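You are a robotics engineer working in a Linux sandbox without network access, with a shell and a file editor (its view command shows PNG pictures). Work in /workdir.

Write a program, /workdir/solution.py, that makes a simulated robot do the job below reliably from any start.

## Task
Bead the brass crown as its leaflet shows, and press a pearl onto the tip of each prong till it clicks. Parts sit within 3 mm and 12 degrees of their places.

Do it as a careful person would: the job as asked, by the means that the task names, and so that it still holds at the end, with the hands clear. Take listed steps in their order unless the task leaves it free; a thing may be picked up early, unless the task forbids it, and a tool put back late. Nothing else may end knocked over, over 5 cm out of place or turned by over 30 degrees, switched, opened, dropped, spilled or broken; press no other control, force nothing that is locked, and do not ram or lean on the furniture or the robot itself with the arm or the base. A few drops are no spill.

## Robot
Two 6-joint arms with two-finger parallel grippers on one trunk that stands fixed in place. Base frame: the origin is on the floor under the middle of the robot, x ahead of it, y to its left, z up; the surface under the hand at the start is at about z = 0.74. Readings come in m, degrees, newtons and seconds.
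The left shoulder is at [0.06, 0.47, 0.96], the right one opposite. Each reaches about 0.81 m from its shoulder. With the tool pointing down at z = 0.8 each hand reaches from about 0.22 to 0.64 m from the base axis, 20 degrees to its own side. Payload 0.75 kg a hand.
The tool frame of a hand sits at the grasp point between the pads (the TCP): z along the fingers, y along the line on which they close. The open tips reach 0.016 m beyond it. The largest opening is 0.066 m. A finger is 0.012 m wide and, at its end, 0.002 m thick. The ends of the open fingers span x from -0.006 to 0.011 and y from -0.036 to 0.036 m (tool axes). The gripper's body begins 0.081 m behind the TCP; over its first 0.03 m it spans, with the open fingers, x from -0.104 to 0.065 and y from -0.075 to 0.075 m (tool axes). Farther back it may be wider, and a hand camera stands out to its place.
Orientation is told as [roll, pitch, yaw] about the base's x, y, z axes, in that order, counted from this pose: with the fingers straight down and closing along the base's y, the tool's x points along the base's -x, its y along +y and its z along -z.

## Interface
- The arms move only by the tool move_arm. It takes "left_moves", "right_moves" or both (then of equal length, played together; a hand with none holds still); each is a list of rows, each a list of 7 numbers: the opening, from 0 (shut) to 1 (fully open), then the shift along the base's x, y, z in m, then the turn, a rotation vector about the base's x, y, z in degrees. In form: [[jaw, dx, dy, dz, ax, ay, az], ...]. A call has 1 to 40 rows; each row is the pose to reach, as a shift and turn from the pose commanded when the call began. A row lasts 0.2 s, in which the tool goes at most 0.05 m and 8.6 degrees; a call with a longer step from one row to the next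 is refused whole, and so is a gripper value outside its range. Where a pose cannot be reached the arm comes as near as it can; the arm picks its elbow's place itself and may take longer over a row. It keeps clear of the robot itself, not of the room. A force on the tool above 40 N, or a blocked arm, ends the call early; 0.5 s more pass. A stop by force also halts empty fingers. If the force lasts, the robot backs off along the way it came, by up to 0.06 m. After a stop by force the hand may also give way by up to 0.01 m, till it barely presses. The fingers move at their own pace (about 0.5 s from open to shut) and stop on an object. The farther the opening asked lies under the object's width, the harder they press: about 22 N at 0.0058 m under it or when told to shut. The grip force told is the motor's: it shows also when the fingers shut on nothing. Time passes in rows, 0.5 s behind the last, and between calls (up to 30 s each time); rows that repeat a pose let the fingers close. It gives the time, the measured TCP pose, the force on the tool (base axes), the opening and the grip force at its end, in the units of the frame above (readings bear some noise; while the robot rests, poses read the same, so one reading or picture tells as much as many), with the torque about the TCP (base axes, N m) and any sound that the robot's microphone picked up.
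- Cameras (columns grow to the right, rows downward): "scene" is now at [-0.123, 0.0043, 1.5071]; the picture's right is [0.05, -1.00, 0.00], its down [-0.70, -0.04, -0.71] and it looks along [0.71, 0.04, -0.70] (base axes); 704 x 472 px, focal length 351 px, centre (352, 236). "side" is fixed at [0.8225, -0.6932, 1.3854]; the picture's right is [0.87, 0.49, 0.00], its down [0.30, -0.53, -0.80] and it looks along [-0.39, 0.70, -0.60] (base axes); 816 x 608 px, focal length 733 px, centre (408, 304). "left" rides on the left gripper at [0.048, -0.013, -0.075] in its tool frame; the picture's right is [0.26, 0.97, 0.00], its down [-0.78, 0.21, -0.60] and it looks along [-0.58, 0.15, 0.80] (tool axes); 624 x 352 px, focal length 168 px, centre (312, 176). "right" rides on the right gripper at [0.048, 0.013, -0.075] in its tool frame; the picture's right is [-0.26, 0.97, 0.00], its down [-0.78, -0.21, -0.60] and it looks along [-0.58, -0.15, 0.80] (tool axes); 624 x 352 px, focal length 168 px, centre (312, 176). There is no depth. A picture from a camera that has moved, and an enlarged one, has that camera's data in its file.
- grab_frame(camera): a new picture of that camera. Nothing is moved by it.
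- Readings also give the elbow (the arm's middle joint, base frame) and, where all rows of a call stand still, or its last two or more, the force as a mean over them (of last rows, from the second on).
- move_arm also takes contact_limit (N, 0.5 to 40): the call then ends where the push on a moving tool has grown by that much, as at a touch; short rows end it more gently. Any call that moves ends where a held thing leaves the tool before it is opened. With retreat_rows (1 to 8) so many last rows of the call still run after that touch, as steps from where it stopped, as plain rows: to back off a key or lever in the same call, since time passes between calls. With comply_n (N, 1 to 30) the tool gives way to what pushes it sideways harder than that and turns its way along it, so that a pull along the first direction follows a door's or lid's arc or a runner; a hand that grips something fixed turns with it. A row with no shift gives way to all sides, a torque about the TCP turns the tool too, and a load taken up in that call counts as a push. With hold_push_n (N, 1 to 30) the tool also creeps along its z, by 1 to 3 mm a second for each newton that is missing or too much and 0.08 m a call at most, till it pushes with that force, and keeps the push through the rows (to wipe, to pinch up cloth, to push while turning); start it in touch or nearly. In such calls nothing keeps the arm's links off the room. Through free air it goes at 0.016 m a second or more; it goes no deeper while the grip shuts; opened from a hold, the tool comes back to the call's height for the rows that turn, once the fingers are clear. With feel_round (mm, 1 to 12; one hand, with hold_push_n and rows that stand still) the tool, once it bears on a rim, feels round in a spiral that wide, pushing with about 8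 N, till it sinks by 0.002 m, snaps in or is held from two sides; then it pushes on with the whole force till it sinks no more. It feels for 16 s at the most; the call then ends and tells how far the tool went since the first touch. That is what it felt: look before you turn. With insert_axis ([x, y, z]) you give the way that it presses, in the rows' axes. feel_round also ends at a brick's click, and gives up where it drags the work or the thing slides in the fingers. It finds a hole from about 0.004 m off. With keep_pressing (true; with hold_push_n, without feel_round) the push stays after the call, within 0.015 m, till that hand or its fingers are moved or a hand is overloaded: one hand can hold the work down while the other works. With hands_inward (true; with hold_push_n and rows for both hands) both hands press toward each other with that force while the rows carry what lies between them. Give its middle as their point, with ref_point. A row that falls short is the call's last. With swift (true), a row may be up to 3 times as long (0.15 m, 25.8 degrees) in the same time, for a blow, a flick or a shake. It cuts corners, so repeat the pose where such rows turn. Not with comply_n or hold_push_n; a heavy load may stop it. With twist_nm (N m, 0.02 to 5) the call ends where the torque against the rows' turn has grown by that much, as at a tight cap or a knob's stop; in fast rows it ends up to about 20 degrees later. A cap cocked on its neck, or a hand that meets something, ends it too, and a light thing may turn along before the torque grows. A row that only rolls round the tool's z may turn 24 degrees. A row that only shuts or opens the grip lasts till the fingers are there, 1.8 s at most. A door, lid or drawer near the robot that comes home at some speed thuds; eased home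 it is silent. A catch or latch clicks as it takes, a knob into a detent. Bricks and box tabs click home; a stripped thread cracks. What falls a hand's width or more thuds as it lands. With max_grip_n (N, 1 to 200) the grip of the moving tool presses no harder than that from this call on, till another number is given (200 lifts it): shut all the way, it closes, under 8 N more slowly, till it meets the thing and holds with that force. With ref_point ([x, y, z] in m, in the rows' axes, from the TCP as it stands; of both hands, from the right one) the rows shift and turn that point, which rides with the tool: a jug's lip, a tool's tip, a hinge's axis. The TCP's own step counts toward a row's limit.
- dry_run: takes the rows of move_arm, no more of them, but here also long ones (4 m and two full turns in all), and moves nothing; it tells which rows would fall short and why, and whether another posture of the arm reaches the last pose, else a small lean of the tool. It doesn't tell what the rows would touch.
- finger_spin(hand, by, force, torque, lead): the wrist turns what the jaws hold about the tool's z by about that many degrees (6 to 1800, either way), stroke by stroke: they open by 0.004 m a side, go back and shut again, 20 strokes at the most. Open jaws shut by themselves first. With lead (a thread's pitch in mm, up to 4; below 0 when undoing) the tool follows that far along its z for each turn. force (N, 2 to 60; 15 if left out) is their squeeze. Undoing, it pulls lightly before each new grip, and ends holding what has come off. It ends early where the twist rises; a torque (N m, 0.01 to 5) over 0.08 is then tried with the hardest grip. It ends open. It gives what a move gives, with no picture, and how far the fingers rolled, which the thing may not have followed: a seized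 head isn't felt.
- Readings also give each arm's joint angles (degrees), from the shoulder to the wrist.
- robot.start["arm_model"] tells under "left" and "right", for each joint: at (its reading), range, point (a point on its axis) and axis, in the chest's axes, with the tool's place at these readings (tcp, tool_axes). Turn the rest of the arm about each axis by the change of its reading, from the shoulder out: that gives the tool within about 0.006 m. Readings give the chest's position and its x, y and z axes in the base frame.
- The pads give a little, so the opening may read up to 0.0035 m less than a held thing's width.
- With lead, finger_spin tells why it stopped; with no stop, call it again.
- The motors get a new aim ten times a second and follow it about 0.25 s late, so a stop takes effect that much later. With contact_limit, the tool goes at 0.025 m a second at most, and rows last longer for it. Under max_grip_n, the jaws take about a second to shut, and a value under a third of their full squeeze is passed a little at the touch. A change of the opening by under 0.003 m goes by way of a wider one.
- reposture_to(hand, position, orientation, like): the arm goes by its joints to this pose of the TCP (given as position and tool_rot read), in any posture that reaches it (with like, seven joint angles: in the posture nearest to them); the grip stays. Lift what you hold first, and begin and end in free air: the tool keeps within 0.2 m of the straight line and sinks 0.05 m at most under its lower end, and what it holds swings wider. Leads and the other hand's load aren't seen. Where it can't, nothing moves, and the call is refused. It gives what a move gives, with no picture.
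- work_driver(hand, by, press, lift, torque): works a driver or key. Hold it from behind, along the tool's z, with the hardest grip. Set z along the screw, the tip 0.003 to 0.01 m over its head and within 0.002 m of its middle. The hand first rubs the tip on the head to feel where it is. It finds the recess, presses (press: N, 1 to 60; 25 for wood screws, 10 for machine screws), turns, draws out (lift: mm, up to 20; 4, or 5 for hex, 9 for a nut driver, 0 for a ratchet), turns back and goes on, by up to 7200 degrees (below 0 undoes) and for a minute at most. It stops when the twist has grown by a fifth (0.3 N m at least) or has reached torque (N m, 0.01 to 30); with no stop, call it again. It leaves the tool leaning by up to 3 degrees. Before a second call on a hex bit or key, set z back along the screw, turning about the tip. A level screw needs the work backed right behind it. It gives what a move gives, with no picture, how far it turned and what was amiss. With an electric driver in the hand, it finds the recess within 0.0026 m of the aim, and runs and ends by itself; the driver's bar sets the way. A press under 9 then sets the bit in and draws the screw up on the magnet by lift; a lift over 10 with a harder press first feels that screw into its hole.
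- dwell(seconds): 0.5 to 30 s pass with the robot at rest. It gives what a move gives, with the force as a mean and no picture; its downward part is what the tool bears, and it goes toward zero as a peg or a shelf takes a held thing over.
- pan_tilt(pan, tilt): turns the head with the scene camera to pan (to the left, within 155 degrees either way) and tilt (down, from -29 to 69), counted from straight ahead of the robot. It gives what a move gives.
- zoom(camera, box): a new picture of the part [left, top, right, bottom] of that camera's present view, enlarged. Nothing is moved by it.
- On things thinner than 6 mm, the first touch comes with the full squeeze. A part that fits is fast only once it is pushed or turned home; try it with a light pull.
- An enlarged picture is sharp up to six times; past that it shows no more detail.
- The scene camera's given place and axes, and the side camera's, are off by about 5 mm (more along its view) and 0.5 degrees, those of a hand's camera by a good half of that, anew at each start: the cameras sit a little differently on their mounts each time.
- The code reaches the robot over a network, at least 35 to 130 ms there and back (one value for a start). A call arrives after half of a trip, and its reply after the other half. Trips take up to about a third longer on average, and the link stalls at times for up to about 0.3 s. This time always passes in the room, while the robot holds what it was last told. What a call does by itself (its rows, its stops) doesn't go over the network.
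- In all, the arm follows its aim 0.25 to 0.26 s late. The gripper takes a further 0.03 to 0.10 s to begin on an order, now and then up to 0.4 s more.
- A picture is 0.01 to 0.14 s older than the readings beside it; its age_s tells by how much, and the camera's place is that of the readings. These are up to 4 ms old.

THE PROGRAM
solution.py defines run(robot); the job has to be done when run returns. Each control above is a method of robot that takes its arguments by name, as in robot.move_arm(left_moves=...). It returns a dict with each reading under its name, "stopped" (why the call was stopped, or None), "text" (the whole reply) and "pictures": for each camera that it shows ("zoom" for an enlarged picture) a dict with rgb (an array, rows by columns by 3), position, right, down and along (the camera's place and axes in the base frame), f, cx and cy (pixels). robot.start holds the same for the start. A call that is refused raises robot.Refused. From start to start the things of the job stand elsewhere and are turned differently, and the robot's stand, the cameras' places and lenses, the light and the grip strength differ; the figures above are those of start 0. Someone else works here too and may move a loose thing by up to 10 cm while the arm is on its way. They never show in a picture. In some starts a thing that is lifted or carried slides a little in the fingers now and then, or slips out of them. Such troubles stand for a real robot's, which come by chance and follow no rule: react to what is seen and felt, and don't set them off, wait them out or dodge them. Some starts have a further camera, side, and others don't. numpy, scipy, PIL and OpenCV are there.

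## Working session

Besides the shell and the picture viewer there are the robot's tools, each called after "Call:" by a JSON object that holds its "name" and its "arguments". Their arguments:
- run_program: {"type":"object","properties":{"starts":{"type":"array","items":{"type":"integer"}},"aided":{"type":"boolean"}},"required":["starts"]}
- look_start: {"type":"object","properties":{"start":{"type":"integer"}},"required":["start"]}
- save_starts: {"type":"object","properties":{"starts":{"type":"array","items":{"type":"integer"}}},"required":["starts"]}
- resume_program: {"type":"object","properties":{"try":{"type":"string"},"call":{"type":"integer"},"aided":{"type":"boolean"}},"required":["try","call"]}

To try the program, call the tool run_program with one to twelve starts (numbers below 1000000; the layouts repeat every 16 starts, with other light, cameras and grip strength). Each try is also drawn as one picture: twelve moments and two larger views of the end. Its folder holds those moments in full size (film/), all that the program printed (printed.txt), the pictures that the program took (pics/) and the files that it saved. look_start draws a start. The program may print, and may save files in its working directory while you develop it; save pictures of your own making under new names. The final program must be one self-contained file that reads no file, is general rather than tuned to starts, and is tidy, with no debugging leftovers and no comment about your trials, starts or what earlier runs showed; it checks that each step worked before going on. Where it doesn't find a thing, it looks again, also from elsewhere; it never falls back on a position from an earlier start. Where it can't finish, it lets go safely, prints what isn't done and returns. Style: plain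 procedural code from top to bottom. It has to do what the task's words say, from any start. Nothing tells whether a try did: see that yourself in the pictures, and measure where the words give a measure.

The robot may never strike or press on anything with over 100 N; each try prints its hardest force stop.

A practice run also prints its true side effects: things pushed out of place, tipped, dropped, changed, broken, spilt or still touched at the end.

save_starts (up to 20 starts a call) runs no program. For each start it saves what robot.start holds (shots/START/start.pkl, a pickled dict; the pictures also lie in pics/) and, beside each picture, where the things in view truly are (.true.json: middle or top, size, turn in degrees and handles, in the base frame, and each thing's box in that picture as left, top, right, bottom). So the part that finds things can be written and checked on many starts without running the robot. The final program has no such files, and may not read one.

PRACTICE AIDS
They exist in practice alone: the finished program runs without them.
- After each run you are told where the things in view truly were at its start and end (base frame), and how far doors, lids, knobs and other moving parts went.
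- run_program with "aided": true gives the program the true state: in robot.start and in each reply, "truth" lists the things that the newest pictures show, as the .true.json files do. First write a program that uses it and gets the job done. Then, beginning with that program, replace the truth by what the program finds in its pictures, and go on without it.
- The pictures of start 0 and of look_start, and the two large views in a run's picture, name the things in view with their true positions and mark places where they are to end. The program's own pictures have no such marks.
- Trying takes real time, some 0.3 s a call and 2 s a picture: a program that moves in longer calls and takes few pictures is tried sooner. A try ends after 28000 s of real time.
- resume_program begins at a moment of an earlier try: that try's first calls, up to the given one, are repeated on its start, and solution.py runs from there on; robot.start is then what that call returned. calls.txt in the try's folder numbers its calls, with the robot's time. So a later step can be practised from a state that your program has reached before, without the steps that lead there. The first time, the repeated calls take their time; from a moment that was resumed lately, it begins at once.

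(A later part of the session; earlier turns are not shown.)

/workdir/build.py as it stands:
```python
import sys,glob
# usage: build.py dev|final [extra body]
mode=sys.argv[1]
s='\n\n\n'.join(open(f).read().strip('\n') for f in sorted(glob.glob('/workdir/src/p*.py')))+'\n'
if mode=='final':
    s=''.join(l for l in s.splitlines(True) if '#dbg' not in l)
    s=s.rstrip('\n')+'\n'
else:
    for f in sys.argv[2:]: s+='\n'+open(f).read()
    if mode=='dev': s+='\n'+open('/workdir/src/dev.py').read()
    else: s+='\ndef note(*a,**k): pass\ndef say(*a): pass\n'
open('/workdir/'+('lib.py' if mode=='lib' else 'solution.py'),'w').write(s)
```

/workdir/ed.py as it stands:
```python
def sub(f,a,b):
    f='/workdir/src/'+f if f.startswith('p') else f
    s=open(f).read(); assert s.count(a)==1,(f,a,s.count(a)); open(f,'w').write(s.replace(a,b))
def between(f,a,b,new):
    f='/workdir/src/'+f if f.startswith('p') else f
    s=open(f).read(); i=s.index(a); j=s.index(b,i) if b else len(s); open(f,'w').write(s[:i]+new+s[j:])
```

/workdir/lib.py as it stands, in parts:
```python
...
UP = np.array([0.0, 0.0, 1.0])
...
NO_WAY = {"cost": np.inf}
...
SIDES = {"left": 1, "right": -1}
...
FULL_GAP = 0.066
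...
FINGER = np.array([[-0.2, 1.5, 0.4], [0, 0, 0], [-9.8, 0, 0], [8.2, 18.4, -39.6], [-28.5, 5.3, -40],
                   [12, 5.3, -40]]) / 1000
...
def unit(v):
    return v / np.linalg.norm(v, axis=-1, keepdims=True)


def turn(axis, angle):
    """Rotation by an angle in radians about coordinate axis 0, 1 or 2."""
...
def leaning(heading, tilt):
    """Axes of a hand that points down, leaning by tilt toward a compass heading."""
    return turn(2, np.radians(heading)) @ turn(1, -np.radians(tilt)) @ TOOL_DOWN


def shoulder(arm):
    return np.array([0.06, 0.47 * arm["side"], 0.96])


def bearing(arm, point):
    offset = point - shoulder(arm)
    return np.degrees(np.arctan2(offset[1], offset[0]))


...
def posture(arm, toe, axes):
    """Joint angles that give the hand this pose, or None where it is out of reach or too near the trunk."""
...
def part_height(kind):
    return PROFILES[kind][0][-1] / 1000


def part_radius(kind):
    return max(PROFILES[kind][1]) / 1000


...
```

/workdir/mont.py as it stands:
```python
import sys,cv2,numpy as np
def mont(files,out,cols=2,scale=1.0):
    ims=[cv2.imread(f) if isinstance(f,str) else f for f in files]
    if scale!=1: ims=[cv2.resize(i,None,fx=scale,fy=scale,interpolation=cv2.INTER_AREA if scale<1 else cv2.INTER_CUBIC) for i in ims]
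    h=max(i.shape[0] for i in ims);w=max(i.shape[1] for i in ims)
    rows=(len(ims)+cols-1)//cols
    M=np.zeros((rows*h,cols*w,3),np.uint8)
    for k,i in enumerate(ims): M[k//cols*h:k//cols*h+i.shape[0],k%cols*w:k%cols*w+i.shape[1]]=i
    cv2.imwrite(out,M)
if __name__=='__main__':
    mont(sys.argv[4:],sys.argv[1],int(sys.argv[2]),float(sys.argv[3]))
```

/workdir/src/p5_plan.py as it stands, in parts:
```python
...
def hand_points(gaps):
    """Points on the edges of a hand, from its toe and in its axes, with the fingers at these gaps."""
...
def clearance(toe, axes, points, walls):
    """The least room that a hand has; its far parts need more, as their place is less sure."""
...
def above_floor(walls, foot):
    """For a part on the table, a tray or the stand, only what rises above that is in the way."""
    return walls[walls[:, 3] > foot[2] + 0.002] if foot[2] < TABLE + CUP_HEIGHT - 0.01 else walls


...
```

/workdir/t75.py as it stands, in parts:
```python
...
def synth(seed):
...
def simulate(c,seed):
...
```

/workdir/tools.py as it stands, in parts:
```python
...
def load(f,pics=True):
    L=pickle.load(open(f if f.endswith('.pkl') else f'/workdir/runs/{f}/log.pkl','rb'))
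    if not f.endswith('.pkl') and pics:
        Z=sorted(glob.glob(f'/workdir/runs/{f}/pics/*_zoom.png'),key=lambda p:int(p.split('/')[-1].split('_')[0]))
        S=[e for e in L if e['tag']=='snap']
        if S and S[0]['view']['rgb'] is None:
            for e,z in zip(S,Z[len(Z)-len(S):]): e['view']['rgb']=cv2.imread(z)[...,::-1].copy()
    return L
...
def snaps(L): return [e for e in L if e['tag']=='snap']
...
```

View /workdir/pics/dist.png

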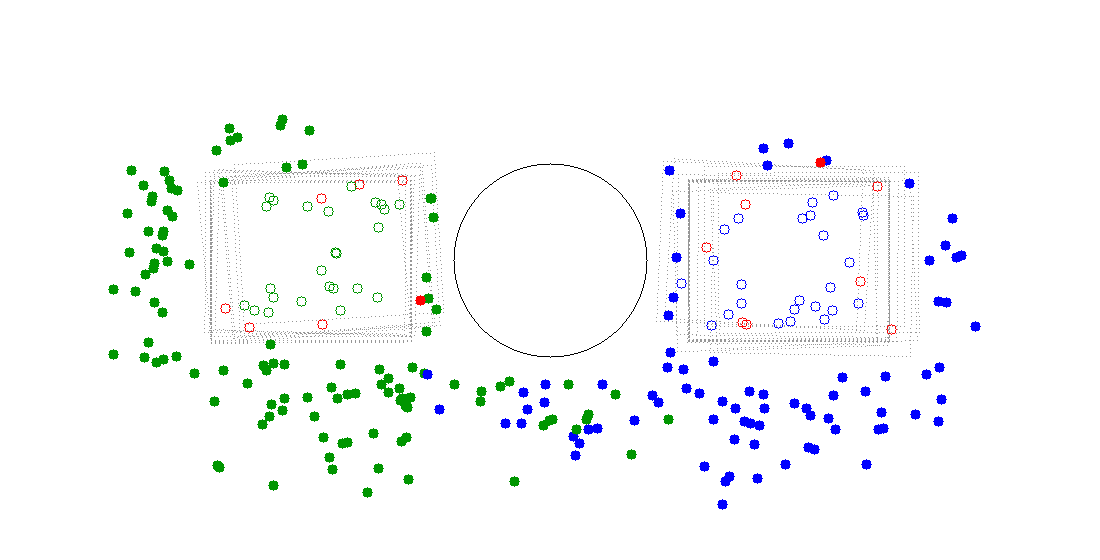

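```bash
cd /workdir; cat > t77.py <<'E'
from tools import *
s=pickle.load(open(sorted(glob.glob('shots/*/start.pkl'))[0],'rb'))
m=s['arm_model']['left'];J=m['joints'] if isinstance(m,dict) and 'joints' in m else m
print([j['range'] for j in J])
for d in sorted(glob.glob('runs/06[7-9]*')+glob.glob('runs/070*')):
    L=load(d.split('/')[1],False);arms={}
    for e in snaps(L):
        if e['name'] in SIDES: arms[e['name']]=e['arm']
    if 'bias' not in arms['left'] or not all(a['bias'].any() for a in arms.values()): continue
    sv=[e for e in L if e['tag']=='survey'][0];out=[]
    for p in sv['parts']:
        best=-1
        for a in arms.values():
            w=unit((p['foot']-shoulder(a))*[1,1,0]);ax=leaning(bearing(a,p['foot']),46)
            ok=[b for b in np.arange(-.03,.06,.001) if posture(a,p['foot']+b*w,ax) is not None]
            best=max([best]+ok)
        if p['foot'][0]>.5: out.append((round(best*1000),p['kind'],p['foot'].round(3).tolist()))
    print(d[5:],min(out),'bias1 %.1f'%arms['left']['bias'][1],(1000*arms['left']['shift']).round(0))
E
python3 t77.py
```

```text
Traceback (most recent call last):
  File "/workdir/t77.py", line 4, in <module>
    print([j['range'] for j in J])
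           ~^^^^^^^^^
TypeError: string indices must be integers, not 'str'
```

```bash
cd /workdir; sed -i "s/^print(\[j.*/print(str(m)[:700])/" t77.py; python3 t77.py
```

```text
{'at': [52.87, 21.44, 0.0, 77.05, -0.02, 82.33, 52.6], 'range': [[-175.0, 175.0], [-104.0, 70.0], [0.0, 0.0], [2.0, 178.0], [-175.0, 175.0], [-105.0, 126.0], [-175.0, 175.0]], 'point': [[0.06, 0.47, -0.048], [0.06, 0.47, 0.0], [0.06, 0.47, 0.0], [0.1596, 0.3384, 0.2575], [0.279, 0.1807, 0.2279], [0.3387, 0.1018, 0.2132], [0.3378, 0.103, 0.1085]], 'axis': [[0.0, 0.0, -1.0], [0.7973, 0.6036, 0.0], [0.0, 0.0, 0.0], [0.7973, 0.6036, 0.0], [-0.5969, 0.7886, 0.1476], [0.7974, 0.6035, 0.0004], [0.0083, -0.0117, 0.9999]], 'slides': [False, False, False, False, False, False, False], 'tcp': [0.3371, 0.1041, 0.0135], 'tool_axes': [[-1.0, 0.0041, 0.0076], [0.0042, 0.9999, 0.0117], [-0.0075, 0.0117, -0.9
068_start213 (49, 'pearl', [0.659, -0.171, 0.74]) bias1 -0.3 [ 1. -3.  0.]
068_start236 (59, 'blue', [0.564, 0.376, 0.74]) bias1 -0.4 [-6. 11.  0.]
068_start258 (59, 'blue', [0.552, 0.269, 0.746]) bias1 0.1 [15. 14. -0.]
068_start91 (23, 'green', [0.714, 0.219, 0.74]) bias1 0.7 [  7. -10.  -1.]
069_start213 (49, 'pearl', [0.658, -0.17, 0.74]) bias1 -0.2 [0. 1. 0.]
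069_start236 (59, 'blue', [0.564, 0.377, 0.74]) bias1 -0.5 [-5. 12.  1.]
069_start258 (59, 'blue', [0.552, 0.269, 0.746]) bias1 0.1 [15. 13. -0.]
069_start91 (23, 'green', [0.714, 0.219, 0.74]) bias1 0.7 [  7. -10.  -1.]
070_start213 (49, 'pearl', [0.658, -0.17, 0.74]) bias1 -0.1 [-4. -1. -0.]
070_start258 (59, 'blue', [0.552, 0.269, 0.746]) bias1 0.1 [15. 13. -0.]
070_start300 (59, 'blue', [0.565, 0.368, 0.74]) bias1 0.2 [ 1.  6. -0.]
070_start301 (59, 'blue', [0.606, 0.334, 0.74]) bias1 -0.0 [9. 8. 0.]
070_start302 (59, 'blue', [0.639, 0.427, 0.74]) bias1 -0.4 [-0.  3.  1.]
070_start303 (59, 'blue', [0.627, 0.203, 0.746]) bias1 0.1 [-6.  3. -1.]
070_start304 (59, 'green', [0.594, 0.361, 0.74]) bias1 -0.4 [-11.  17.  -0.]
070_start305 (15, 'red', [0.711, 0.224, 0.74]) bias1 0.1 [-13.   2.  -1.]
```

```bash
cd /workdir; python3 - <<'E'
from ed import *
between('p5_plan.py','def make_grip(','def above_floor(','''def within_reach(arm, toe, axes):
    """The posture for a pose and its cost, which is high where the arm has little reach to spare."""
    outward = unit((toe - shoulder(arm)) * [1, 1, 0])
    for cost, spare in ((0, 0.012), (100, 0.004), (200, -0.005)):
        shifts = min(spare, 0) * outward, spare * outward, spare * outward + 0.05 * UP
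        if all(posture(arm, toe + shift, axes) is not None for shift in shifts):
            return posture(arm, toe + shifts[0], axes), cost
    return None, np.inf


def make_grip(arm, kind, foot, heading, tilt, spare, walls):
    """A grip with a part's waist well within the fingertips. It costs more the less room the hand has."""
    ahead, axes, width = turn(2, np.radians(heading))[:, 0], leaning(heading, tilt), 2 * part_radius(kind)
    corner = 0.0007 * UP - (part_height(kind) / 2 - 0.0007) * np.tan(np.radians(np.copysign(45, tilt) - tilt)) * ahead
    offset = corner - axes @ FINGER[2 if tilt < 0 else 1]
    joints, strain = within_reach(arm, foot + offset, axes)
    if joints is None:
        return NO_WAY
    sight = np.linspace(axes.T @ (0.005 * UP - offset), arm["eye"] - arm["toe"], 20)[2:10]
    points = np.vstack([hand_points((width, width + spare, width + 2 * spare)), sight])
    room = clearance(foot + offset, axes, points, above_floor(walls, foot))
    return dict(cost=strain + 0.5 * max(0, 4.5 - 1000 * room)**2, arm=arm, heading=heading, tilt=tilt, foot=foot,
                room=room, strain=strain,  #dbg
                offset=offset, joints=joints, jaw=(width + 2 * spare) / FULL_GAP)


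''')
E
python3 build.py lib; cat > t78.py <<'E'
from tools import *
out={}
for d in sorted(glob.glob('runs/0[3-7]*')):
    k=int(d.split('start')[1])%16
    if k not in(1,6,7,11) or not glob.glob(d+'/log.pkl'): continue
    L=load(d.split('/')[1],False)
    a=[e['r']['left_joint angles'][1] for e in L if e['tag']=='call' and 'left_joint angles' in e['r']]
    if len(a)>150: out.setdefault(k,[]).append(max(a))
print(out)
E
python3 t78.py; cat > t79.py <<'E'
from t75 import *
for s in (17,23,39,79): print(s,simulate(synth(s),s))
E
OMP_NUM_THREADS=1 python3 t79.py | sed 's/array//'
```

```text
{6: [61.9], 7: [63.7], 11: [63.5, 64.4, 49.8, 55.6], 1: [63.1]}
17 tight red [0.679 0.113 0.74 ] rooms -1.3 5.6 tilt 46 3
17 tight yellow [0.666 0.186 0.74 ] rooms -0.4 24.0 tilt 34 3
17 (True, 5)
23 STUCK {3: 'red'} [('red', ([0.685, 0.028, 0.74 ]), False, None)]
23 (False, 2)
39 STUCK {3: 'red'} [('red', ([0.679, 0.087, 0.74 ]), False, None)]
39 (False, 2)
79 STUCK {2: 'pearl'} [('pearl', ([ 0.656, -0.059,  0.74 ]), False, None)]
79 (False, 5)
```

```bash
cd /workdir; python3 - <<'E'
from ed import *
sub('p5_plan.py','(200, -0.005)','(200, -0.007)')
E
echo 'JOINT_HIGH = np.array([170, 61.5, 174, 170, 120, 170])' > expR.py; python3 build.py dev expR.py; rm -rf runs/070*/pics
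```

```text
(no output)
```

Call:
{"name": "run_program", "arguments": {"starts": [311,315], "aided": true}}

```text
start 311: the program ran to its end; ended at 874 s after 498 calls; force stops 0; side effects: none; picture: runs/078_start311/film.png
truly, at the start (base frame, m): blue crown bead middle [0.526, 0.347, 0.747], turned 178.0 degrees; green crown bead middle [0.632, 0.069, 0.747], turned 128.0 degrees; red crown bead middle [0.625, 0.12, 0.755], turned -40.0 degrees; green crown bead middle [0.36, 0.122, 0.747], turned 147.0 degrees; red crown bead middle [0.531, 0.071, 0.749], turned -161.0 degrees; yellow crown bead middle [0.431, 0.192, 0.745], turned -35.0 degrees; red crown bead middle [0.631, 0.18, 0.755], turned -45.0 degrees; green crown bead middle [0.446, 0.118, 0.747], turned -44.0 degrees; blue crown bead middle [0.678, 0.285, 0.747], turned -77.0 degrees; pearl middle [0.616, -0.363, 0.753], turned 69.0 degrees; pearl middle [0.419, 0.059, 0.747], turned 61.0 degrees; pearl middle [0.508, -0.279, 0.753], turned -116.0 degrees; pearl middle [0.421, -0.028, 0.747], turned -127.0 degrees; pearl middle [0.409, -0.246, 0.747], turned 49.0 degrees; pearl middle [0.529, -0.448, 0.747], turned -97.0 degrees; pearl middle [0.445, -0.104, 0.747], turned 64.0 degrees
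truly, at the end (base frame, m): blue crown bead middle [0.558, 0.025, 0.789], turned 172.0 degrees; green crown bead middle [0.523, -0.111, 0.789], turned 106.0 degrees; red crown bead middle [0.501, -0.014, 0.791], turned -66.0 degrees; green crown bead middle [0.525, 0.012, 0.789], turned -177.0 degrees; red crown bead middle [0.493, -0.049, 0.806], turned -123.0 degrees; yellow crown bead middle [0.493, -0.049, 0.821], turned -50.0 degrees; red crown bead middle [0.5, -0.084, 0.791], turned -99.0 degrees; green crown bead middle [0.492, -0.048, 0.789], turned -44.0 degrees; blue crown bead middle [0.555, -0.125, 0.789], turned -160.0 degrees; pearl middle [0.5, -0.084, 0.809], turned 101.0 degrees; pearl middle [0.558, 0.025, 0.805], turned 70.0 degrees; pearl middle [0.501, -0.015, 0.809], turned -59.0 degrees; pearl middle [0.525, 0.012, 0.805], turned -116.0 degrees; pearl middle [0.523, -0.111, 0.805], turned 58.0 degrees; pearl middle [0.493, -0.049, 0.835], turned -62.0 degrees; pearl middle [0.556, -0.125, 0.805], turned 76.0 degrees
  43 SETBACK 1 -0.8886 
 115 SETBACK 2 6.1858 
The crown is beaded and every pearl is pressed home.
wall 730 cpu 111

start 315: the program ran to its end; ended at 957 s after 527 calls; force stops 0; side effects: none; picture: runs/078_start315/film.png
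truly, at the start (base frame, m): blue crown bead middle [0.505, 0.251, 0.753], turned 165.0 degrees; green crown bead middle [0.543, 0.143, 0.753], turned 104.0 degrees; red crown bead middle [0.642, 0.323, 0.749], turned -122.0 degrees; green crown bead middle [0.709, 0.22, 0.747], turned 26.0 degrees; red crown bead middle [0.507, 0.178, 0.755], turned -85.0 degrees; yellow crown bead middle [0.53, 0.08, 0.745], turned 28.0 degrees; red crown bead middle [0.452, 0.113, 0.749], turned -41.0 degrees; green crown bead middle [0.579, 0.164, 0.753], turned 126.0 degrees; blue crown bead middle [0.558, 0.355, 0.747], turned -89.0 degrees; pearl middle [0.456, 0.073, 0.747], turned 4.0 degrees; pearl middle [0.582, -0.207, 0.753], turned -47.0 degrees; pearl middle [0.364, -0.285, 0.747], turned 86.0 degrees; pearl middle [0.518, -0.332, 0.753], turned -119.0 degrees; pearl middle [0.663, -0.268, 0.747], turned 67.0 degrees; pearl middle [0.401, -0.097, 0.747], turned -70.0 degrees; pearl middle [0.406, -0.25, 0.747], turned -83.0 degrees
truly, at the end (base frame, m): blue crown bead middle [0.556, -0.123, 0.789], turned 99.0 degrees; green crown bead middle [0.524, 0.013, 0.789], turned 97.0 degrees; red crown bead middle [0.5, -0.014, 0.791], turned -157.0 degrees; green crown bead middle [0.523, -0.109, 0.789], turned -31.0 degrees; red crown bead middle [0.492, -0.048, 0.806], turned -132.0 degrees; yellow crown bead middle [0.492, -0.048, 0.821], turned 59.0 degrees; red crown bead middle [0.5, -0.083, 0.791], turned -67.0 degrees; green crown bead middle [0.492, -0.048, 0.789], turned 128.0 degrees; blue crown bead middle [0.556, 0.027, 0.789], turned -123.0 degrees; pearl middle [0.556, 0.027, 0.805], turned 1.0 degrees; pearl middle [0.523, 0.013, 0.805], turned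 -76.0 degrees; pearl middle [0.5, -0.083, 0.809], turned 103.0 degrees; pearl middle [0.492, -0.048, 0.835], turned -82.0 degrees; pearl middle [0.5, -0.014, 0.809], turned 122.0 degrees; pearl middle [0.556, -0.123, 0.805], turned -65.0 degrees; pearl middle [0.524, -0.11, 0.805], turned -76.0 degrees
The crown is beaded and every pearl is pressed home.
wall 750 cpu 97
```

```bash
cd /workdir; python3 build.py lib; python3 - <<'E'
from tools import *
for d in sorted(glob.glob('runs/078*')):
    for e in load(d[5:],False):
        if e['tag']=='plan' and (e['plan']['take']['strain'] or e['plan']['leave']['strain']): p=e['plan'];print(d,p['part']['kind'],p['part']['foot'],p['take']['strain'],p['leave']['strain'],p['take']['tilt'])
E
python3 build.py dev; rm -rf src_v10; cp -r src src_v10
```

```text
runs/078_start311 green [0.6311 0.0637 0.74  ] 200 0 46
runs/078_start315 green [0.7072 0.2146 0.74  ] 200 0 46
```

Call:
{"name": "run_program", "arguments": {"starts": [500000,500016,500001,500002,500003,500005,500006,500008,500010,500012,500013,500015], "aided": true}}

```text
start 500000: the program ran to its end; ended at 1724 s after 942 calls; force stops 0; side effects: none; picture: runs/079_start500000/film.png
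truly, at the start (base frame, m): blue crown bead middle [0.414, 0.231, 0.747], turned -51.0 degrees; green crown bead middle [0.465, 0.237, 0.747], turned 153.0 degrees; red crown bead middle [0.388, 0.153, 0.749], turned 123.0 degrees; green crown bead middle [0.602, 0.353, 0.747], turned 108.0 degrees; red crown bead middle [0.435, -0.115, 0.749], turned -16.0 degrees; yellow crown bead middle [0.458, 0.307, 0.745], turned -120.0 degrees; red crown bead middle [0.579, 0.165, 0.756], turned 47.0 degrees; green crown bead middle [0.661, 0.337, 0.747], turned 171.0 degrees; blue crown bead middle [0.457, 0.076, 0.747], turned 129.0 degrees; pearl middle [0.61, -0.303, 0.753], turned -147.0 degrees; pearl middle [0.528, -0.3, 0.753], turned 169.0 degrees; pearl middle [0.426, -0.294, 0.747], turned 79.0 degrees; pearl middle [0.654, -0.236, 0.753], turned -150.0 degrees; pearl middle [0.438, -0.249, 0.747], turned -5.0 degrees; pearl middle [0.427, -0.159, 0.747], turned 171.0 degrees; pearl middle [0.416, -0.381, 0.747], turned 136.0 degrees
truly, at the end (base frame, m): blue crown bead middle [0.556, 0.026, 0.789], turned -68.0 degrees; green crown bead middle [0.519, -0.11, 0.789], turned 107.0 degrees; red crown bead middle [0.499, -0.013, 0.791], turned 118.0 degrees; green crown bead middle [0.49, -0.048, 0.789], turned 70.0 degrees; red crown bead middle [0.497, -0.082, 0.791], turned -25.0 degrees; yellow crown bead middle [0.49, -0.048, 0.821], turned -147.0 degrees; red crown bead middle [0.49, -0.048, 0.806], turned 74.0 degrees; green crown bead middle [0.523, 0.013, 0.789], turned 138.0 degrees; blue crown bead middle [0.552, -0.124, 0.789], turned 117.0 degrees; pearl middle [0.523, 0.013, 0.805], turned -125.0 degrees; pearl middle [0.556, 0.025, 0.805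], turned -138.0 degrees; pearl middle [0.498, -0.083, 0.809], turned 96.0 degrees; pearl middle [0.499, -0.014, 0.809], turned -89.0 degrees; pearl middle [0.52, -0.11, 0.805], turned 5.0 degrees; pearl middle [0.552, -0.125, 0.805], turned 179.0 degrees; pearl middle [0.49, -0.048, 0.835], turned 166.0 degrees
 239 SETBACK 1 32.3089 loosening
 272 SETBACK 1 33.0049 loosening
 308 SETBACK 1 32.6791 loosening
 341 SETBACK 1 32.7045 loosening
 394 SETBACK 1 32.7033 loosening
 436 SETBACK 1 35.6981 loosening
 485 SETBACK 1 32.6282 loosening
 530 SETBACK 1 36.0394 loosening
 600 SETBACK 1 32.3074 loosening
 676 SETBACK 1 34.2364 loosening
The crown is beaded and every pearl is pressed home.
wall 2033 cpu 330

start 500016: the program ran to its end; ended at 1253 s after 651 calls; force stops 0; side effects: none; picture: runs/079_start500016/film.png
truly, at the start (base frame, m): blue crown bead middle [0.414, 0.231, 0.747], turned -51.0 degrees; green crown bead middle [0.465, 0.237, 0.747], turned 153.0 degrees; red crown bead middle [0.388, 0.153, 0.749], turned 123.0 degrees; green crown bead middle [0.602, 0.353, 0.747], turned 108.0 degrees; red crown bead middle [0.435, -0.115, 0.749], turned -16.0 degrees; yellow crown bead middle [0.458, 0.307, 0.745], turned -120.0 degrees; red crown bead middle [0.579, 0.165, 0.756], turned 47.0 degrees; green crown bead middle [0.661, 0.337, 0.747], turned 171.0 degrees; blue crown bead middle [0.457, 0.076, 0.747], turned 129.0 degrees; pearl middle [0.61, -0.303, 0.753], turned -147.0 degrees; pearl middle [0.528, -0.3, 0.753], turned 169.0 degrees; pearl middle [0.426, -0.294, 0.747], turned 79.0 degrees; pearl middle [0.654, -0.236, 0.753], turned -150.0 degrees; pearl middle [0.438, -0.249, 0.747], turned -5.0 degrees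; pearl middle [0.427, -0.159, 0.747], turned 171.0 degrees; pearl middle [0.416, -0.381, 0.747], turned 136.0 degrees
truly, at the end (base frame, m): blue crown bead middle [0.558, 0.026, 0.789], turned -70.0 degrees; green crown bead middle [0.524, -0.11, 0.789], turned 109.0 degrees; red crown bead middle [0.502, -0.014, 0.791], turned 119.0 degrees; green crown bead middle [0.493, -0.048, 0.789], turned 74.0 degrees; red crown bead middle [0.501, -0.083, 0.791], turned -20.0 degrees; yellow crown bead middle [0.493, -0.049, 0.821], turned -150.0 degrees; red crown bead middle [0.493, -0.048, 0.806], turned 23.0 degrees; green crown bead middle [0.525, 0.013, 0.789], turned 139.0 degrees; blue crown bead middle [0.556, -0.124, 0.789], turned 117.0 degrees; pearl middle [0.525, 0.013, 0.805], turned -127.0 degrees; pearl middle [0.558, 0.026, 0.805], turned -134.0 degrees; pearl middle [0.501, -0.083, 0.809], turned 97.0 degrees; pearl middle [0.502, -0.014, 0.809], turned -91.0 degrees; pearl middle [0.524, -0.11, 0.805], turned 11.0 degrees; pearl middle [0.556, -0.124, 0.805], turned -180.0 degrees; pearl middle [0.493, -0.049, 0.835], turned 165.0 degrees
 218 SETBACK 1 32.6346 loosening
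 243 SETBACK 1 35.6456 loosening
 290 SETBACK 1 32.6403 loosening
 312 SETBACK 1 32.4520 loosening
 387 SETBACK 1 32.8034 loosening
The crown is beaded and every pearl is pressed home.
wall 1412 cpu 198

start 500001: the program ran to its end; ended at 975 s after 503 calls; force stops 0; side effects: none; picture: runs/079_start500001/film.png
truly, at the start (base frame, m): blue crown bead middle [0.443, 0.0, 0.747], turned -33.0 degrees; green crown bead middle [0.461, 0.233, 0.747], turned -12.0 degrees; red crown bead middle [0.349, -0.014, 0.749], turned 34.0 degrees; green crown bead middle [0.625, 0.233, 0.753], turned 29.0 degrees; red crown bead middle [0.711, 0.217, 0.749], turned -167.0 degrees; yellow crown bead middle [0.405, -0.043, 0.745], turned -97.0 degrees; red crown bead middle [0.351, 0.092, 0.749], turned -162.0 degrees; green crown bead middle [0.489, 0.352, 0.747], turned 40.0 degrees; blue crown bead middle [0.363, 0.281, 0.747], turned 117.0 degrees; pearl middle [0.451, -0.342, 0.747], turned -137.0 degrees; pearl middle [0.404, -0.259, 0.747], turned 87.0 degrees; pearl middle [0.445, -0.045, 0.747], turned 18.0 degrees; pearl middle [0.515, -0.229, 0.753], turned 89.0 degrees; pearl middle [0.645, -0.41, 0.747], turned 67.0 degrees; pearl middle [0.348, -0.225, 0.747], turned -60.0 degrees; pearl middle [0.547, -0.361, 0.753], turned 21.0 degrees
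truly, at the end (base frame, m): blue crown bead middle [0.554, -0.125, 0.789], turned -43.0 degrees; green crown bead middle [0.524, 0.012, 0.789], turned -18.0 degrees; red crown bead middle [0.499, -0.083, 0.791], turned -6.0 degrees; green crown bead middle [0.522, -0.111, 0.789], turned -13.0 degrees; red crown bead middle [0.492, -0.049, 0.806], turned 157.0 degrees; yellow crown bead middle [0.492, -0.049, 0.821], turned -94.0 degrees; red crown bead middle [0.501, -0.014, 0.791], turned -155.0 degrees; green crown bead middle [0.492, -0.049, 0.789], turned 14.0 degrees; blue crown bead middle [0.557, 0.025, 0.789], turned 107.0 degrees; pearl middle [0.492, -0.049, 0.835], turned -111.0 degrees; pearl middle [0.5, -0.083, 0.809], turned 102.0 degrees; pearl middle [0.557, 0.025, 0.805], turned 30.0 degrees; pearl middle [0.524, 0.012, 0.805], turned 151.0 degrees; pearl middle [0.555, -0.125, 0.805], turned 137.0 degrees; pearl middle [0.522, -0.111, 0.805], turned -66.0 degrees; pearl middle [0.501, -0.014, 0.809], turned -8.0 degrees
 204 SETBACK 1 1.3556 
 267 NO CLICK True [-0.7 -1.8 -1.8] [-1.3 -0.2 -0.1]
 290 RIGHTING inf [415.0 -210.0 740.0]
 290 SETBACK 2 -0.1053 
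The crown is beaded and every pearl is pressed home.
wall 1132 cpu 155

start 500002: the program ran to its end; ended at 1082 s after 587 calls; force stops 0; side effects: none; picture: runs/079_start500002/film.png
truly, at the start (base frame, m): blue crown bead middle [0.539, 0.266, 0.753], turned -148.0 degrees; green crown bead middle [0.519, 0.163, 0.747], turned -169.0 degrees; red crown bead middle [0.594, 0.435, 0.749], turned 157.0 degrees; green crown bead middle [0.623, 0.223, 0.754], turned -151.0 degrees; red crown bead middle [0.696, 0.369, 0.749], turned 105.0 degrees; yellow crown bead middle [0.538, 0.328, 0.751], turned -159.0 degrees; red crown bead middle [0.643, 0.429, 0.749], turned 33.0 degrees; green crown bead middle [0.438, 0.118, 0.747], turned 63.0 degrees; blue crown bead middle [0.386, 0.256, 0.747], turned -18.0 degrees; pearl middle [0.423, -0.166, 0.747], turned 80.0 degrees; pearl middle [0.514, -0.069, 0.747], turned -124.0 degrees; pearl middle [0.401, 0.01, 0.747], turned -123.0 degrees; pearl middle [0.365, -0.106, 0.747], turned -79.0 degrees; pearl middle [0.403, -0.28, 0.747], turned -26.0 degrees; pearl middle [0.545, -0.141, 0.753], turned -112.0 degrees; pearl middle [0.543, -0.23, 0.753], turned 58.0 degrees
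truly, at the end (base frame, m): blue crown bead middle [0.559, 0.126, 0.789], turned -170.0 degrees; green crown bead middle [0.526, 0.114, 0.789], turned -139.0 degrees; red crown bead middle [0.502, 0.089, 0.791], turned 127.0 degrees; green crown bead middle [0.521, -0.008, 0.789], turned -167.0 degrees; red crown bead middle [0.499, 0.019, 0.791], turned 53.0 degrees; yellow crown bead middle [0.493, 0.054, 0.821], turned 147.0 degrees; red crown bead middle [0.493, 0.055, 0.806], turned -10.0 degrees; green crown bead middle [0.492, 0.054, 0.789], turned 77.0 degrees; blue crown bead middle [0.554, -0.023, 0.789], turned -48.0 degrees; pearl middle [0.499, 0.019, 0.809], turned 93.0 degrees; pearl middle [0.559, 0.127, 0.805], turned -125.0 degrees; pearl middle [0.554, -0.023, 0.805], turned -129.0 degrees; pearl middle [0.521, -0.009, 0.805], turned -84.0 degrees; pearl middle [0.492, 0.054, 0.835], turned -5.0 degrees; pearl middle [0.526, 0.114, 0.805], turned -114.0 degrees; pearl middle [0.502, 0.088, 0.809], turned 51.0 degrees
 128 SETBACK 1 2.5600 
 267 SETBACK 2 42.9330 loosening
The crown is beaded and every pearl is pressed home.
wall 1122 cpu 123

start 500003: the program ran to its end; ended at 1168 s after 584 calls; force stops 0; side effects: none; picture: runs/079_start500003/film.png
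truly, at the start (base frame, m): blue crown bead middle [0.647, 0.241, 0.753], turned -137.0 degrees; green crown bead middle [0.445, 0.145, 0.747], turned -137.0 degrees; red crown bead middle [0.567, 0.411, 0.749], turned -164.0 degrees; green crown bead middle [0.432, 0.316, 0.747], turned 108.0 degrees; red crown bead middle [0.471, 0.437, 0.749], turned 74.0 degrees; yellow crown bead middle [0.646, 0.456, 0.745], turned 101.0 degrees; red crown bead middle [0.345, 0.327, 0.749], turned 165.0 degrees; green crown bead middle [0.461, 0.377, 0.747], turned -175.0 degrees; blue crown bead middle [0.43, 0.2, 0.747], turned 0.0 degrees; pearl middle [0.669, -0.227, 0.747], turned 143.0 degrees; pearl middle [0.394, 0.027, 0.747], turned -150.0 degrees; pearl middle [0.611, -0.353, 0.747], turned 118.0 degrees; pearl middle [0.504, -0.111, 0.753], turned 88.0 degrees; pearl middle [0.41, -0.228, 0.747], turned -169.0 degrees; pearl middle [0.414, -0.316, 0.747], turned 5.0 degrees; pearl middle [0.626, -0.146, 0.753], turned 2.0 degrees
truly, at the end (base frame, m): blue crown bead middle [0.558, -0.026, 0.789], turned 164.0 degrees; green crown bead middle [0.526, -0.012, 0.789], turned -171.0 degrees; red crown bead middle [0.493, 0.049, 0.806], turned 167.0 degrees; green crown bead middle [0.524, 0.111, 0.789], turned 93.0 degrees; red crown bead middle [0.501, 0.084, 0.791], turned 27.0 degrees; yellow crown bead middle [0.494, 0.049, 0.821], turned 57.0 degrees; red crown bead middle [0.502, 0.014, 0.791], turned 130.0 degrees; green crown bead middle [0.494, 0.05, 0.789], turned 163.0 degrees; blue crown bead middle [0.557, 0.125, 0.789], turned -12.0 degrees; pearl middle [0.558, -0.025, 0.805], turned -173.0 degrees; pearl middle [0.557, 0.125, 0.805], turned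 -133.0 degrees; pearl middle [0.502, 0.015, 0.809], turned -112.0 degrees; pearl middle [0.524, 0.111, 0.805], turned 145.0 degrees; pearl middle [0.525, -0.012, 0.805], turned -159.0 degrees; pearl middle [0.494, 0.049, 0.835], turned 30.0 degrees; pearl middle [0.502, 0.084, 0.809], turned 57.0 degrees
 344 RIGHTING 1.8407 [359.9 -248.9 740.0] -45.0000 -26.0000 36.4030 44.0000
 374 RIGHTING inf [359.9 -248.9 740.0]
 374 SETBACK 1 0.0640 
The crown is beaded and every pearl is pressed home.
wall 1190 cpu 166

start 500005: the program ran to its end; ended at 999 s after 488 calls; force stops 0; side effects: none; picture: runs/079_start500005/film.png
truly, at the start (base frame, m): blue crown bead middle [0.432, 0.099, 0.747], turned 105.0 degrees; green crown bead middle [0.449, -0.008, 0.747], turned 128.0 degrees; red crown bead middle [0.339, 0.136, 0.749], turned -117.0 degrees; green crown bead middle [0.546, 0.389, 0.747], turned 155.0 degrees; red crown bead middle [0.526, 0.256, 0.756], turned 54.0 degrees; yellow crown bead middle [0.446, -0.067, 0.745], turned -52.0 degrees; red crown bead middle [0.598, 0.338, 0.749], turned 74.0 degrees; green crown bead middle [0.439, 0.146, 0.747], turned -96.0 degrees; blue crown bead middle [0.477, 0.357, 0.747], turned -35.0 degrees; pearl middle [0.451, -0.427, 0.747], turned -97.0 degrees; pearl middle [0.525, -0.439, 0.747], turned 62.0 degrees; pearl middle [0.566, -0.431, 0.747], turned 44.0 degrees; pearl middle [0.408, -0.133, 0.747], turned 129.0 degrees; pearl middle [0.349, -0.256, 0.747], turned 147.0 degrees; pearl middle [0.44, -0.186, 0.747], turned -72.0 degrees; pearl middle [0.659, -0.17, 0.747], turned -122.0 degrees
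truly, at the end (base frame, m): blue crown bead middle [0.557, -0.124, 0.789], turned 92.0 degrees; green crown bead middle [0.524, -0.111, 0.789], turned 118.0 degrees; red crown bead middle [0.501, -0.084, 0.791], turned -141.0 degrees; green crown bead middle [0.493, -0.049, 0.789], turned 123.0 degrees; red crown bead middle [0.493, -0.05, 0.806], turned 34.0 degrees; yellow crown bead middle [0.493, -0.05, 0.821], turned -54.0 degrees; red crown bead middle [0.501, -0.015, 0.791], turned 41.0 degrees; green crown bead middle [0.524, 0.012, 0.789], turned -99.0 degrees; blue crown bead middle [0.556, 0.026, 0.789], turned -61.0 degrees; pearl middle [0.524, -0.111, 0.805], turned -63.0 degrees; pearl middle [0.492, -0.05, 0.835], turned 104.0 degrees; pearl middle [0.501, -0.084, 0.809], turned 78.0 degrees; pearl middle [0.556, 0.026, 0.805], turned 146.0 degrees; pearl middle [0.557, -0.124, 0.805], turned 161.0 degrees; pearl middle [0.523, 0.012, 0.805], turned -46.0 degrees; pearl middle [0.5, -0.015, 0.809], turned -109.0 degrees
 249 SETBACK 1 32.6783 loosening
The crown is beaded and every pearl is pressed home.
wall 1073 cpu 100

start 500006: the program ran to its end; ended at 898 s after 492 calls; force stops 0; side effects: none; picture: runs/079_start500006/film.png
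truly, at the start (base frame, m): blue crown bead middle [0.632, 0.227, 0.753], turned -58.0 degrees; green crown bead middle [0.388, 0.1, 0.747], turned 159.0 degrees; red crown bead middle [0.533, 0.227, 0.755], turned -101.0 degrees; green crown bead middle [0.461, 0.121, 0.747], turned 29.0 degrees; red crown bead middle [0.65, 0.097, 0.755], turned 40.0 degrees; yellow crown bead middle [0.414, 0.186, 0.745], turned -31.0 degrees; red crown bead middle [0.533, 0.123, 0.755], turned -166.0 degrees; green crown bead middle [0.401, -0.076, 0.747], turned 176.0 degrees; blue crown bead middle [0.54, 0.365, 0.747], turned 151.0 degrees; pearl middle [0.682, -0.265, 0.747], turned -44.0 degrees; pearl middle [0.429, -0.442, 0.747], turned -37.0 degrees; pearl middle [0.628, -0.314, 0.753], turned -64.0 degrees; pearl middle [0.507, -0.243, 0.753], turned 87.0 degrees; pearl middle [0.406, -0.005, 0.747], turned 63.0 degrees; pearl middle [0.4, -0.336, 0.747], turned 162.0 degrees; pearl middle [0.438, -0.367, 0.747], turned 159.0 degrees
truly, at the end (base frame, m): blue crown bead middle [0.551, -0.123, 0.789], turned -101.0 degrees; green crown bead middle [0.526, 0.015, 0.789], turned 159.0 degrees; red crown bead middle [0.502, -0.01, 0.791], turned -108.0 degrees; green crown bead middle [0.492, -0.044, 0.789], turned 26.0 degrees; red crown bead middle [0.491, -0.045, 0.806], turned 23.0 degrees; yellow crown bead middle [0.491, -0.045, 0.821], turned -44.0 degrees; red crown bead middle [0.498, -0.08, 0.791], turned 166.0 degrees; green crown bead middle [0.519, -0.107, 0.789], turned 161.0 degrees; blue crown bead middle [0.56, 0.027, 0.789], turned 115.0 degrees; pearl middle [0.552, -0.123, 0.805], turned -17.0 degrees; pearl middle [0.492, -0.045, 0.835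], turned 4.0 degrees; pearl middle [0.526, 0.015, 0.805], turned -5.0 degrees; pearl middle [0.502, -0.011, 0.809], turned 152.0 degrees; pearl middle [0.559, 0.027, 0.805], turned 78.0 degrees; pearl middle [0.52, -0.108, 0.805], turned -178.0 degrees; pearl middle [0.498, -0.08, 0.809], turned -171.0 degrees
 180 SETBACK 1 5.8156 
The crown is beaded and every pearl is pressed home.
wall 969 cpu 109

start 500008: the program ran to its end; ended at 887 s after 482 calls; force stops 0; side effects: none; picture: runs/079_start500008/film.png
truly, at the start (base frame, m): blue crown bead middle [0.664, 0.264, 0.747], turned 135.0 degrees; green crown bead middle [0.362, 0.22, 0.747], turned 166.0 degrees; red crown bead middle [0.521, 0.297, 0.755], turned 75.0 degrees; green crown bead middle [0.439, 0.162, 0.747], turned -133.0 degrees; red crown bead middle [0.633, 0.119, 0.749], turned 39.0 degrees; yellow crown bead middle [0.467, 0.267, 0.745], turned -75.0 degrees; red crown bead middle [0.562, 0.229, 0.755], turned 61.0 degrees; green crown bead middle [0.617, 0.379, 0.747], turned -129.0 degrees; blue crown bead middle [0.572, 0.384, 0.747], turned 163.0 degrees; pearl middle [0.477, -0.12, 0.747], turned -17.0 degrees; pearl middle [0.437, 0.027, 0.747], turned -40.0 degrees; pearl middle [0.61, -0.189, 0.753], turned -177.0 degrees; pearl middle [0.434, -0.102, 0.747], turned -56.0 degrees; pearl middle [0.386, -0.029, 0.747], turned 170.0 degrees; pearl middle [0.498, -0.342, 0.753], turned -62.0 degrees; pearl middle [0.616, -0.131, 0.747], turned -144.0 degrees
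truly, at the end (base frame, m): blue crown bead middle [0.553, -0.075, 0.789], turned 78.0 degrees; green crown bead middle [0.523, 0.063, 0.789], turned 159.0 degrees; red crown bead middle [0.498, -0.033, 0.791], turned -20.0 degrees; green crown bead middle [0.521, -0.06, 0.789], turned -159.0 degrees; red crown bead middle [0.491, 0.001, 0.806], turned 49.0 degrees; yellow crown bead middle [0.491, 0.002, 0.821], turned -99.0 degrees; red crown bead middle [0.499, 0.036, 0.791], turned 33.0 degrees; green crown bead middle [0.491, 0.002, 0.789], turned -159.0 degrees; blue crown bead middle [0.556, 0.075, 0.789], turned 136.0 degrees; pearl middle [0.491, 0.002, 0.835], turned -10.0 degrees; pearl middle [0.553, -0.075, 0.805], turned -48.0 degrees; pearl middle [0.523, 0.062, 0.805], turned -158.0 degrees; pearl middle [0.498, -0.033, 0.809], turned -64.0 degrees; pearl middle [0.521, -0.061, 0.805], turned 157.0 degrees; pearl middle [0.5, 0.036, 0.809], turned -85.0 degrees; pearl middle [0.556, 0.075, 0.805], turned -118.0 degrees
  59 SETBACK 1 -0.8825 
The crown is beaded and every pearl is pressed home.
wall 929 cpu 115

start 500010: the program ran to its end; ended at 1087 s after 547 calls; force stops 0; side effects: none; picture: runs/079_start500010/film.png
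truly, at the start (base frame, m): blue crown bead middle [0.701, 0.291, 0.747], turned 83.0 degrees; green crown bead middle [0.53, 0.299, 0.753], turned 48.0 degrees; red crown bead middle [0.415, 0.012, 0.749], turned -14.0 degrees; green crown bead middle [0.43, 0.387, 0.747], turned 77.0 degrees; red crown bead middle [0.619, 0.272, 0.756], turned -94.0 degrees; yellow crown bead middle [0.568, 0.446, 0.745], turned 104.0 degrees; red crown bead middle [0.635, 0.449, 0.749], turned -78.0 degrees; green crown bead middle [0.41, 0.051, 0.747], turned 117.0 degrees; blue crown bead middle [0.433, 0.263, 0.747], turned -119.0 degrees; pearl middle [0.572, -0.076, 0.747], turned -66.0 degrees; pearl middle [0.352, -0.129, 0.747], turned 24.0 degrees; pearl middle [0.503, -0.376, 0.747], turned -73.0 degrees; pearl middle [0.583, -0.346, 0.747], turned -137.0 degrees; pearl middle [0.614, -0.211, 0.753], turned -114.0 degrees; pearl middle [0.452, -0.285, 0.747], turned -67.0 degrees; pearl middle [0.525, -0.259, 0.753], turned 11.0 degrees
truly, at the end (base frame, m): blue crown bead middle [0.559, 0.126, 0.789], turned 55.0 degrees; green crown bead middle [0.526, 0.114, 0.789], turned 55.0 degrees; red crown bead middle [0.499, 0.019, 0.791], turned -21.0 degrees; green crown bead middle [0.492, 0.054, 0.789], turned 53.0 degrees; red crown bead middle [0.492, 0.054, 0.806], turned -121.0 degrees; red crown bead middle [0.501, 0.088, 0.791], turned -117.0 degrees; green crown bead middle [0.521, -0.009, 0.789], turned 104.0 degrees; blue crown bead middle [0.553, -0.024, 0.789], turned -147.0 degrees; pearl middle [0.502, 0.088, 0.809], turned -77.0 degrees; pearl middle [0.559, 0.126, 0.805], turned 52.0 degrees; pearl middle [0.492, 0.054, 0.835], turned -35.0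 degrees; pearl middle [0.499, 0.019, 0.809], turned -106.0 degrees; pearl middle [0.553, -0.024, 0.805], turned -87.0 degrees; pearl middle [0.521, -0.009, 0.805], turned -48.0 degrees; pearl middle [0.526, 0.114, 0.805], turned 65.0 degrees; orange crown bead middle [0.582, 0.344, 0.755], turned 55.0 degrees
 273 SETBACK 1 32.6350 loosening
The crown is beaded and every pearl is pressed home.
wall 1139 cpu 109

start 500012: the program ran to its end; ended at 872 s after 492 calls; force stops 1, the hardest at 40 N; side effects: none; picture: runs/079_start500012/film.png
truly, at the start (base frame, m): blue crown bead middle [0.624, 0.349, 0.747], turned -92.0 degrees; green crown bead middle [0.686, 0.271, 0.747], turned 170.0 degrees; red crown bead middle [0.518, 0.274, 0.755], turned -63.0 degrees; green crown bead middle [0.421, 0.091, 0.747], turned -33.0 degrees; red crown bead middle [0.428, 0.018, 0.749], turned 119.0 degrees; yellow crown bead middle [0.361, 0.281, 0.745], turned -55.0 degrees; red crown bead middle [0.411, -0.089, 0.749], turned 101.0 degrees; green crown bead middle [0.483, 0.229, 0.747], turned 153.0 degrees; blue crown bead middle [0.573, 0.371, 0.747], turned 28.0 degrees; pearl middle [0.431, -0.224, 0.747], turned -136.0 degrees; pearl middle [0.577, -0.458, 0.747], turned -175.0 degrees; pearl middle [0.689, -0.288, 0.747], turned -176.0 degrees; pearl middle [0.514, -0.326, 0.753], turned 56.0 degrees; pearl middle [0.406, -0.023, 0.747], turned 103.0 degrees; pearl middle [0.621, -0.363, 0.753], turned -73.0 degrees; pearl middle [0.438, -0.266, 0.747], turned -38.0 degrees
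truly, at the end (base frame, m): blue crown bead middle [0.553, -0.122, 0.789], turned -137.0 degrees; green crown bead middle [0.494, -0.043, 0.789], turned 142.0 degrees; red crown bead middle [0.494, -0.043, 0.806], turned -11.0 degrees; green crown bead middle [0.529, 0.016, 0.789], turned -34.0 degrees; red crown bead middle [0.504, -0.009, 0.791], turned 116.0 degrees; yellow crown bead middle [0.494, -0.043, 0.821], turned -110.0 degrees; red crown bead middle [0.5, -0.078, 0.791], turned 89.0 degrees; green crown bead middle [0.521, -0.106, 0.789], turned 83.0 degrees; blue crown bead middle [0.563, 0.027, 0.789], turned -13.0 degrees; pearl middle [0.554, -0.122, 0.805], turned -117.0 degrees; pearl middle [0.494, -0.044, 0.835], turned -131.0 degrees; pearl middle [0.5, -0.079, 0.809], turned -148.0 degrees; pearl middle [0.529, 0.016, 0.805], turned 108.0 degrees; pearl middle [0.562, 0.028, 0.805], turned 117.0 degrees; pearl middle [0.504, -0.01, 0.809], turned 0.0 degrees; pearl middle [0.522, -0.107, 0.805], turned -27.0 degrees
 242 SETBACK 1 0.3745 
The crown is beaded and every pearl is pressed home.
wall 974 cpu 110

start 500013: the program ran to its end; ended at 946 s after 540 calls; force stops 0; side effects: none; picture: runs/079_start500013/film.png
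truly, at the start (base frame, m): blue crown bead middle [0.613, 0.332, 0.747], turned 60.0 degrees; green crown bead middle [0.655, 0.369, 0.747], turned -18.0 degrees; red crown bead middle [0.423, 0.092, 0.749], turned 166.0 degrees; green crown bead middle [0.575, 0.337, 0.747], turned 130.0 degrees; red crown bead middle [0.517, 0.159, 0.755], turned 157.0 degrees; yellow crown bead middle [0.462, 0.158, 0.745], turned -13.0 degrees; red crown bead middle [0.551, 0.073, 0.749], turned 29.0 degrees; green crown bead middle [0.619, 0.116, 0.753], turned 63.0 degrees; blue crown bead middle [0.412, -0.171, 0.747], turned -79.0 degrees; pearl middle [0.385, -0.311, 0.747], turned 1.0 degrees; pearl middle [0.527, -0.317, 0.753], turned 124.0 degrees; pearl middle [0.327, -0.226, 0.747], turned -135.0 degrees; pearl middle [0.529, -0.242, 0.753], turned 164.0 degrees; pearl middle [0.412, -0.216, 0.747], turned -128.0 degrees; pearl middle [0.58, -0.463, 0.747], turned -10.0 degrees; pearl middle [0.548, -0.183, 0.753], turned 16.0 degrees
truly, at the end (base frame, m): blue crown bead middle [0.561, 0.026, 0.789], turned 20.0 degrees; green crown bead middle [0.493, -0.045, 0.789], turned -50.0 degrees; red crown bead middle [0.503, -0.011, 0.791], turned 163.0 degrees; green crown bead middle [0.527, 0.014, 0.789], turned 100.0 degrees; red crown bead middle [0.499, -0.08, 0.791], turned 102.0 degrees; yellow crown bead middle [0.493, -0.045, 0.821], turned -30.0 degrees; red crown bead middle [0.492, -0.045, 0.806], turned 58.0 degrees; green crown bead middle [0.52, -0.109, 0.789], turned 72.0 degrees; blue crown bead middle [0.551, -0.124, 0.789], turned -87.0 degrees; pearl middle [0.499, -0.08, 0.809], turned 19.0 degrees; pearl middle [0.561, 0.025, 0.805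], turned -178.0 degrees; pearl middle [0.52, -0.109, 0.805], turned -139.0 degrees; pearl middle [0.503, -0.012, 0.809], turned -144.0 degrees; pearl middle [0.552, -0.125, 0.805], turned -119.0 degrees; pearl middle [0.493, -0.045, 0.835], turned 31.0 degrees; pearl middle [0.528, 0.014, 0.805], turned 12.0 degrees
The crown is beaded and every pearl is pressed home.
wall 992 cpu 102

start 500015: the program ran to its end; ended at 1073 s after 559 calls; force stops 0; side effects: none; picture: runs/079_start500015/film.png
truly, at the start (base frame, m): blue crown bead middle [0.627, 0.201, 0.753], turned 136.0 degrees; green crown bead middle [0.634, 0.332, 0.753], turned -152.0 degrees; red crown bead middle [0.392, 0.193, 0.749], turned -83.0 degrees; green crown bead middle [0.645, 0.249, 0.753], turned -6.0 degrees; red crown bead middle [0.446, 0.353, 0.749], turned 90.0 degrees; yellow crown bead middle [0.432, 0.189, 0.745], turned -155.0 degrees; red crown bead middle [0.436, 0.252, 0.749], turned 82.0 degrees; green crown bead middle [0.65, 0.378, 0.747], turned -120.0 degrees; blue crown bead middle [0.474, 0.424, 0.747], turned -93.0 degrees; pearl middle [0.462, -0.068, 0.747], turned 49.0 degrees; pearl middle [0.532, -0.073, 0.747], turned 58.0 degrees; pearl middle [0.39, -0.134, 0.747], turned 98.0 degrees; pearl middle [0.508, -0.191, 0.753], turned -21.0 degrees; pearl middle [0.57, -0.114, 0.753], turned 165.0 degrees; pearl middle [0.4, -0.283, 0.747], turned -171.0 degrees; pearl middle [0.461, -0.339, 0.747], turned -87.0 degrees
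truly, at the end (base frame, m): blue crown bead middle [0.557, -0.025, 0.789], turned 101.0 degrees; green crown bead middle [0.524, -0.012, 0.789], turned 179.0 degrees; red crown bead middle [0.5, 0.015, 0.791], turned -101.0 degrees; green crown bead middle [0.491, 0.05, 0.789], turned -62.0 degrees; red crown bead middle [0.499, 0.084, 0.791], turned 67.0 degrees; yellow crown bead middle [0.492, 0.05, 0.821], turned -161.0 degrees; red crown bead middle [0.492, 0.049, 0.806], turned 68.0 degrees; green crown bead middle [0.522, 0.111, 0.789], turned -83.0 degrees; blue crown bead middle [0.555, 0.125, 0.789], turned -148.0 degrees; pearl middle [0.557, -0.025, 0.805], turned 55.0 degrees; pearl middle [0.5, 0.084, 0.809], turned 29.0 degrees; pearl middle [0.524, -0.012, 0.805], turned 102.0 degrees; pearl middle [0.523, 0.111, 0.805], turned 39.0 degrees; pearl middle [0.555, 0.125, 0.805], turned 159.0 degrees; pearl middle [0.501, 0.015, 0.809], turned -151.0 degrees; pearl middle [0.492, 0.05, 0.835], turned -54.0 degrees
  20 SETBACK 1 -1.6159 
 248 SETBACK 2 33.0621 loosening
The crown is beaded and every pearl is pressed home.
wall 1119 cpu 129
```

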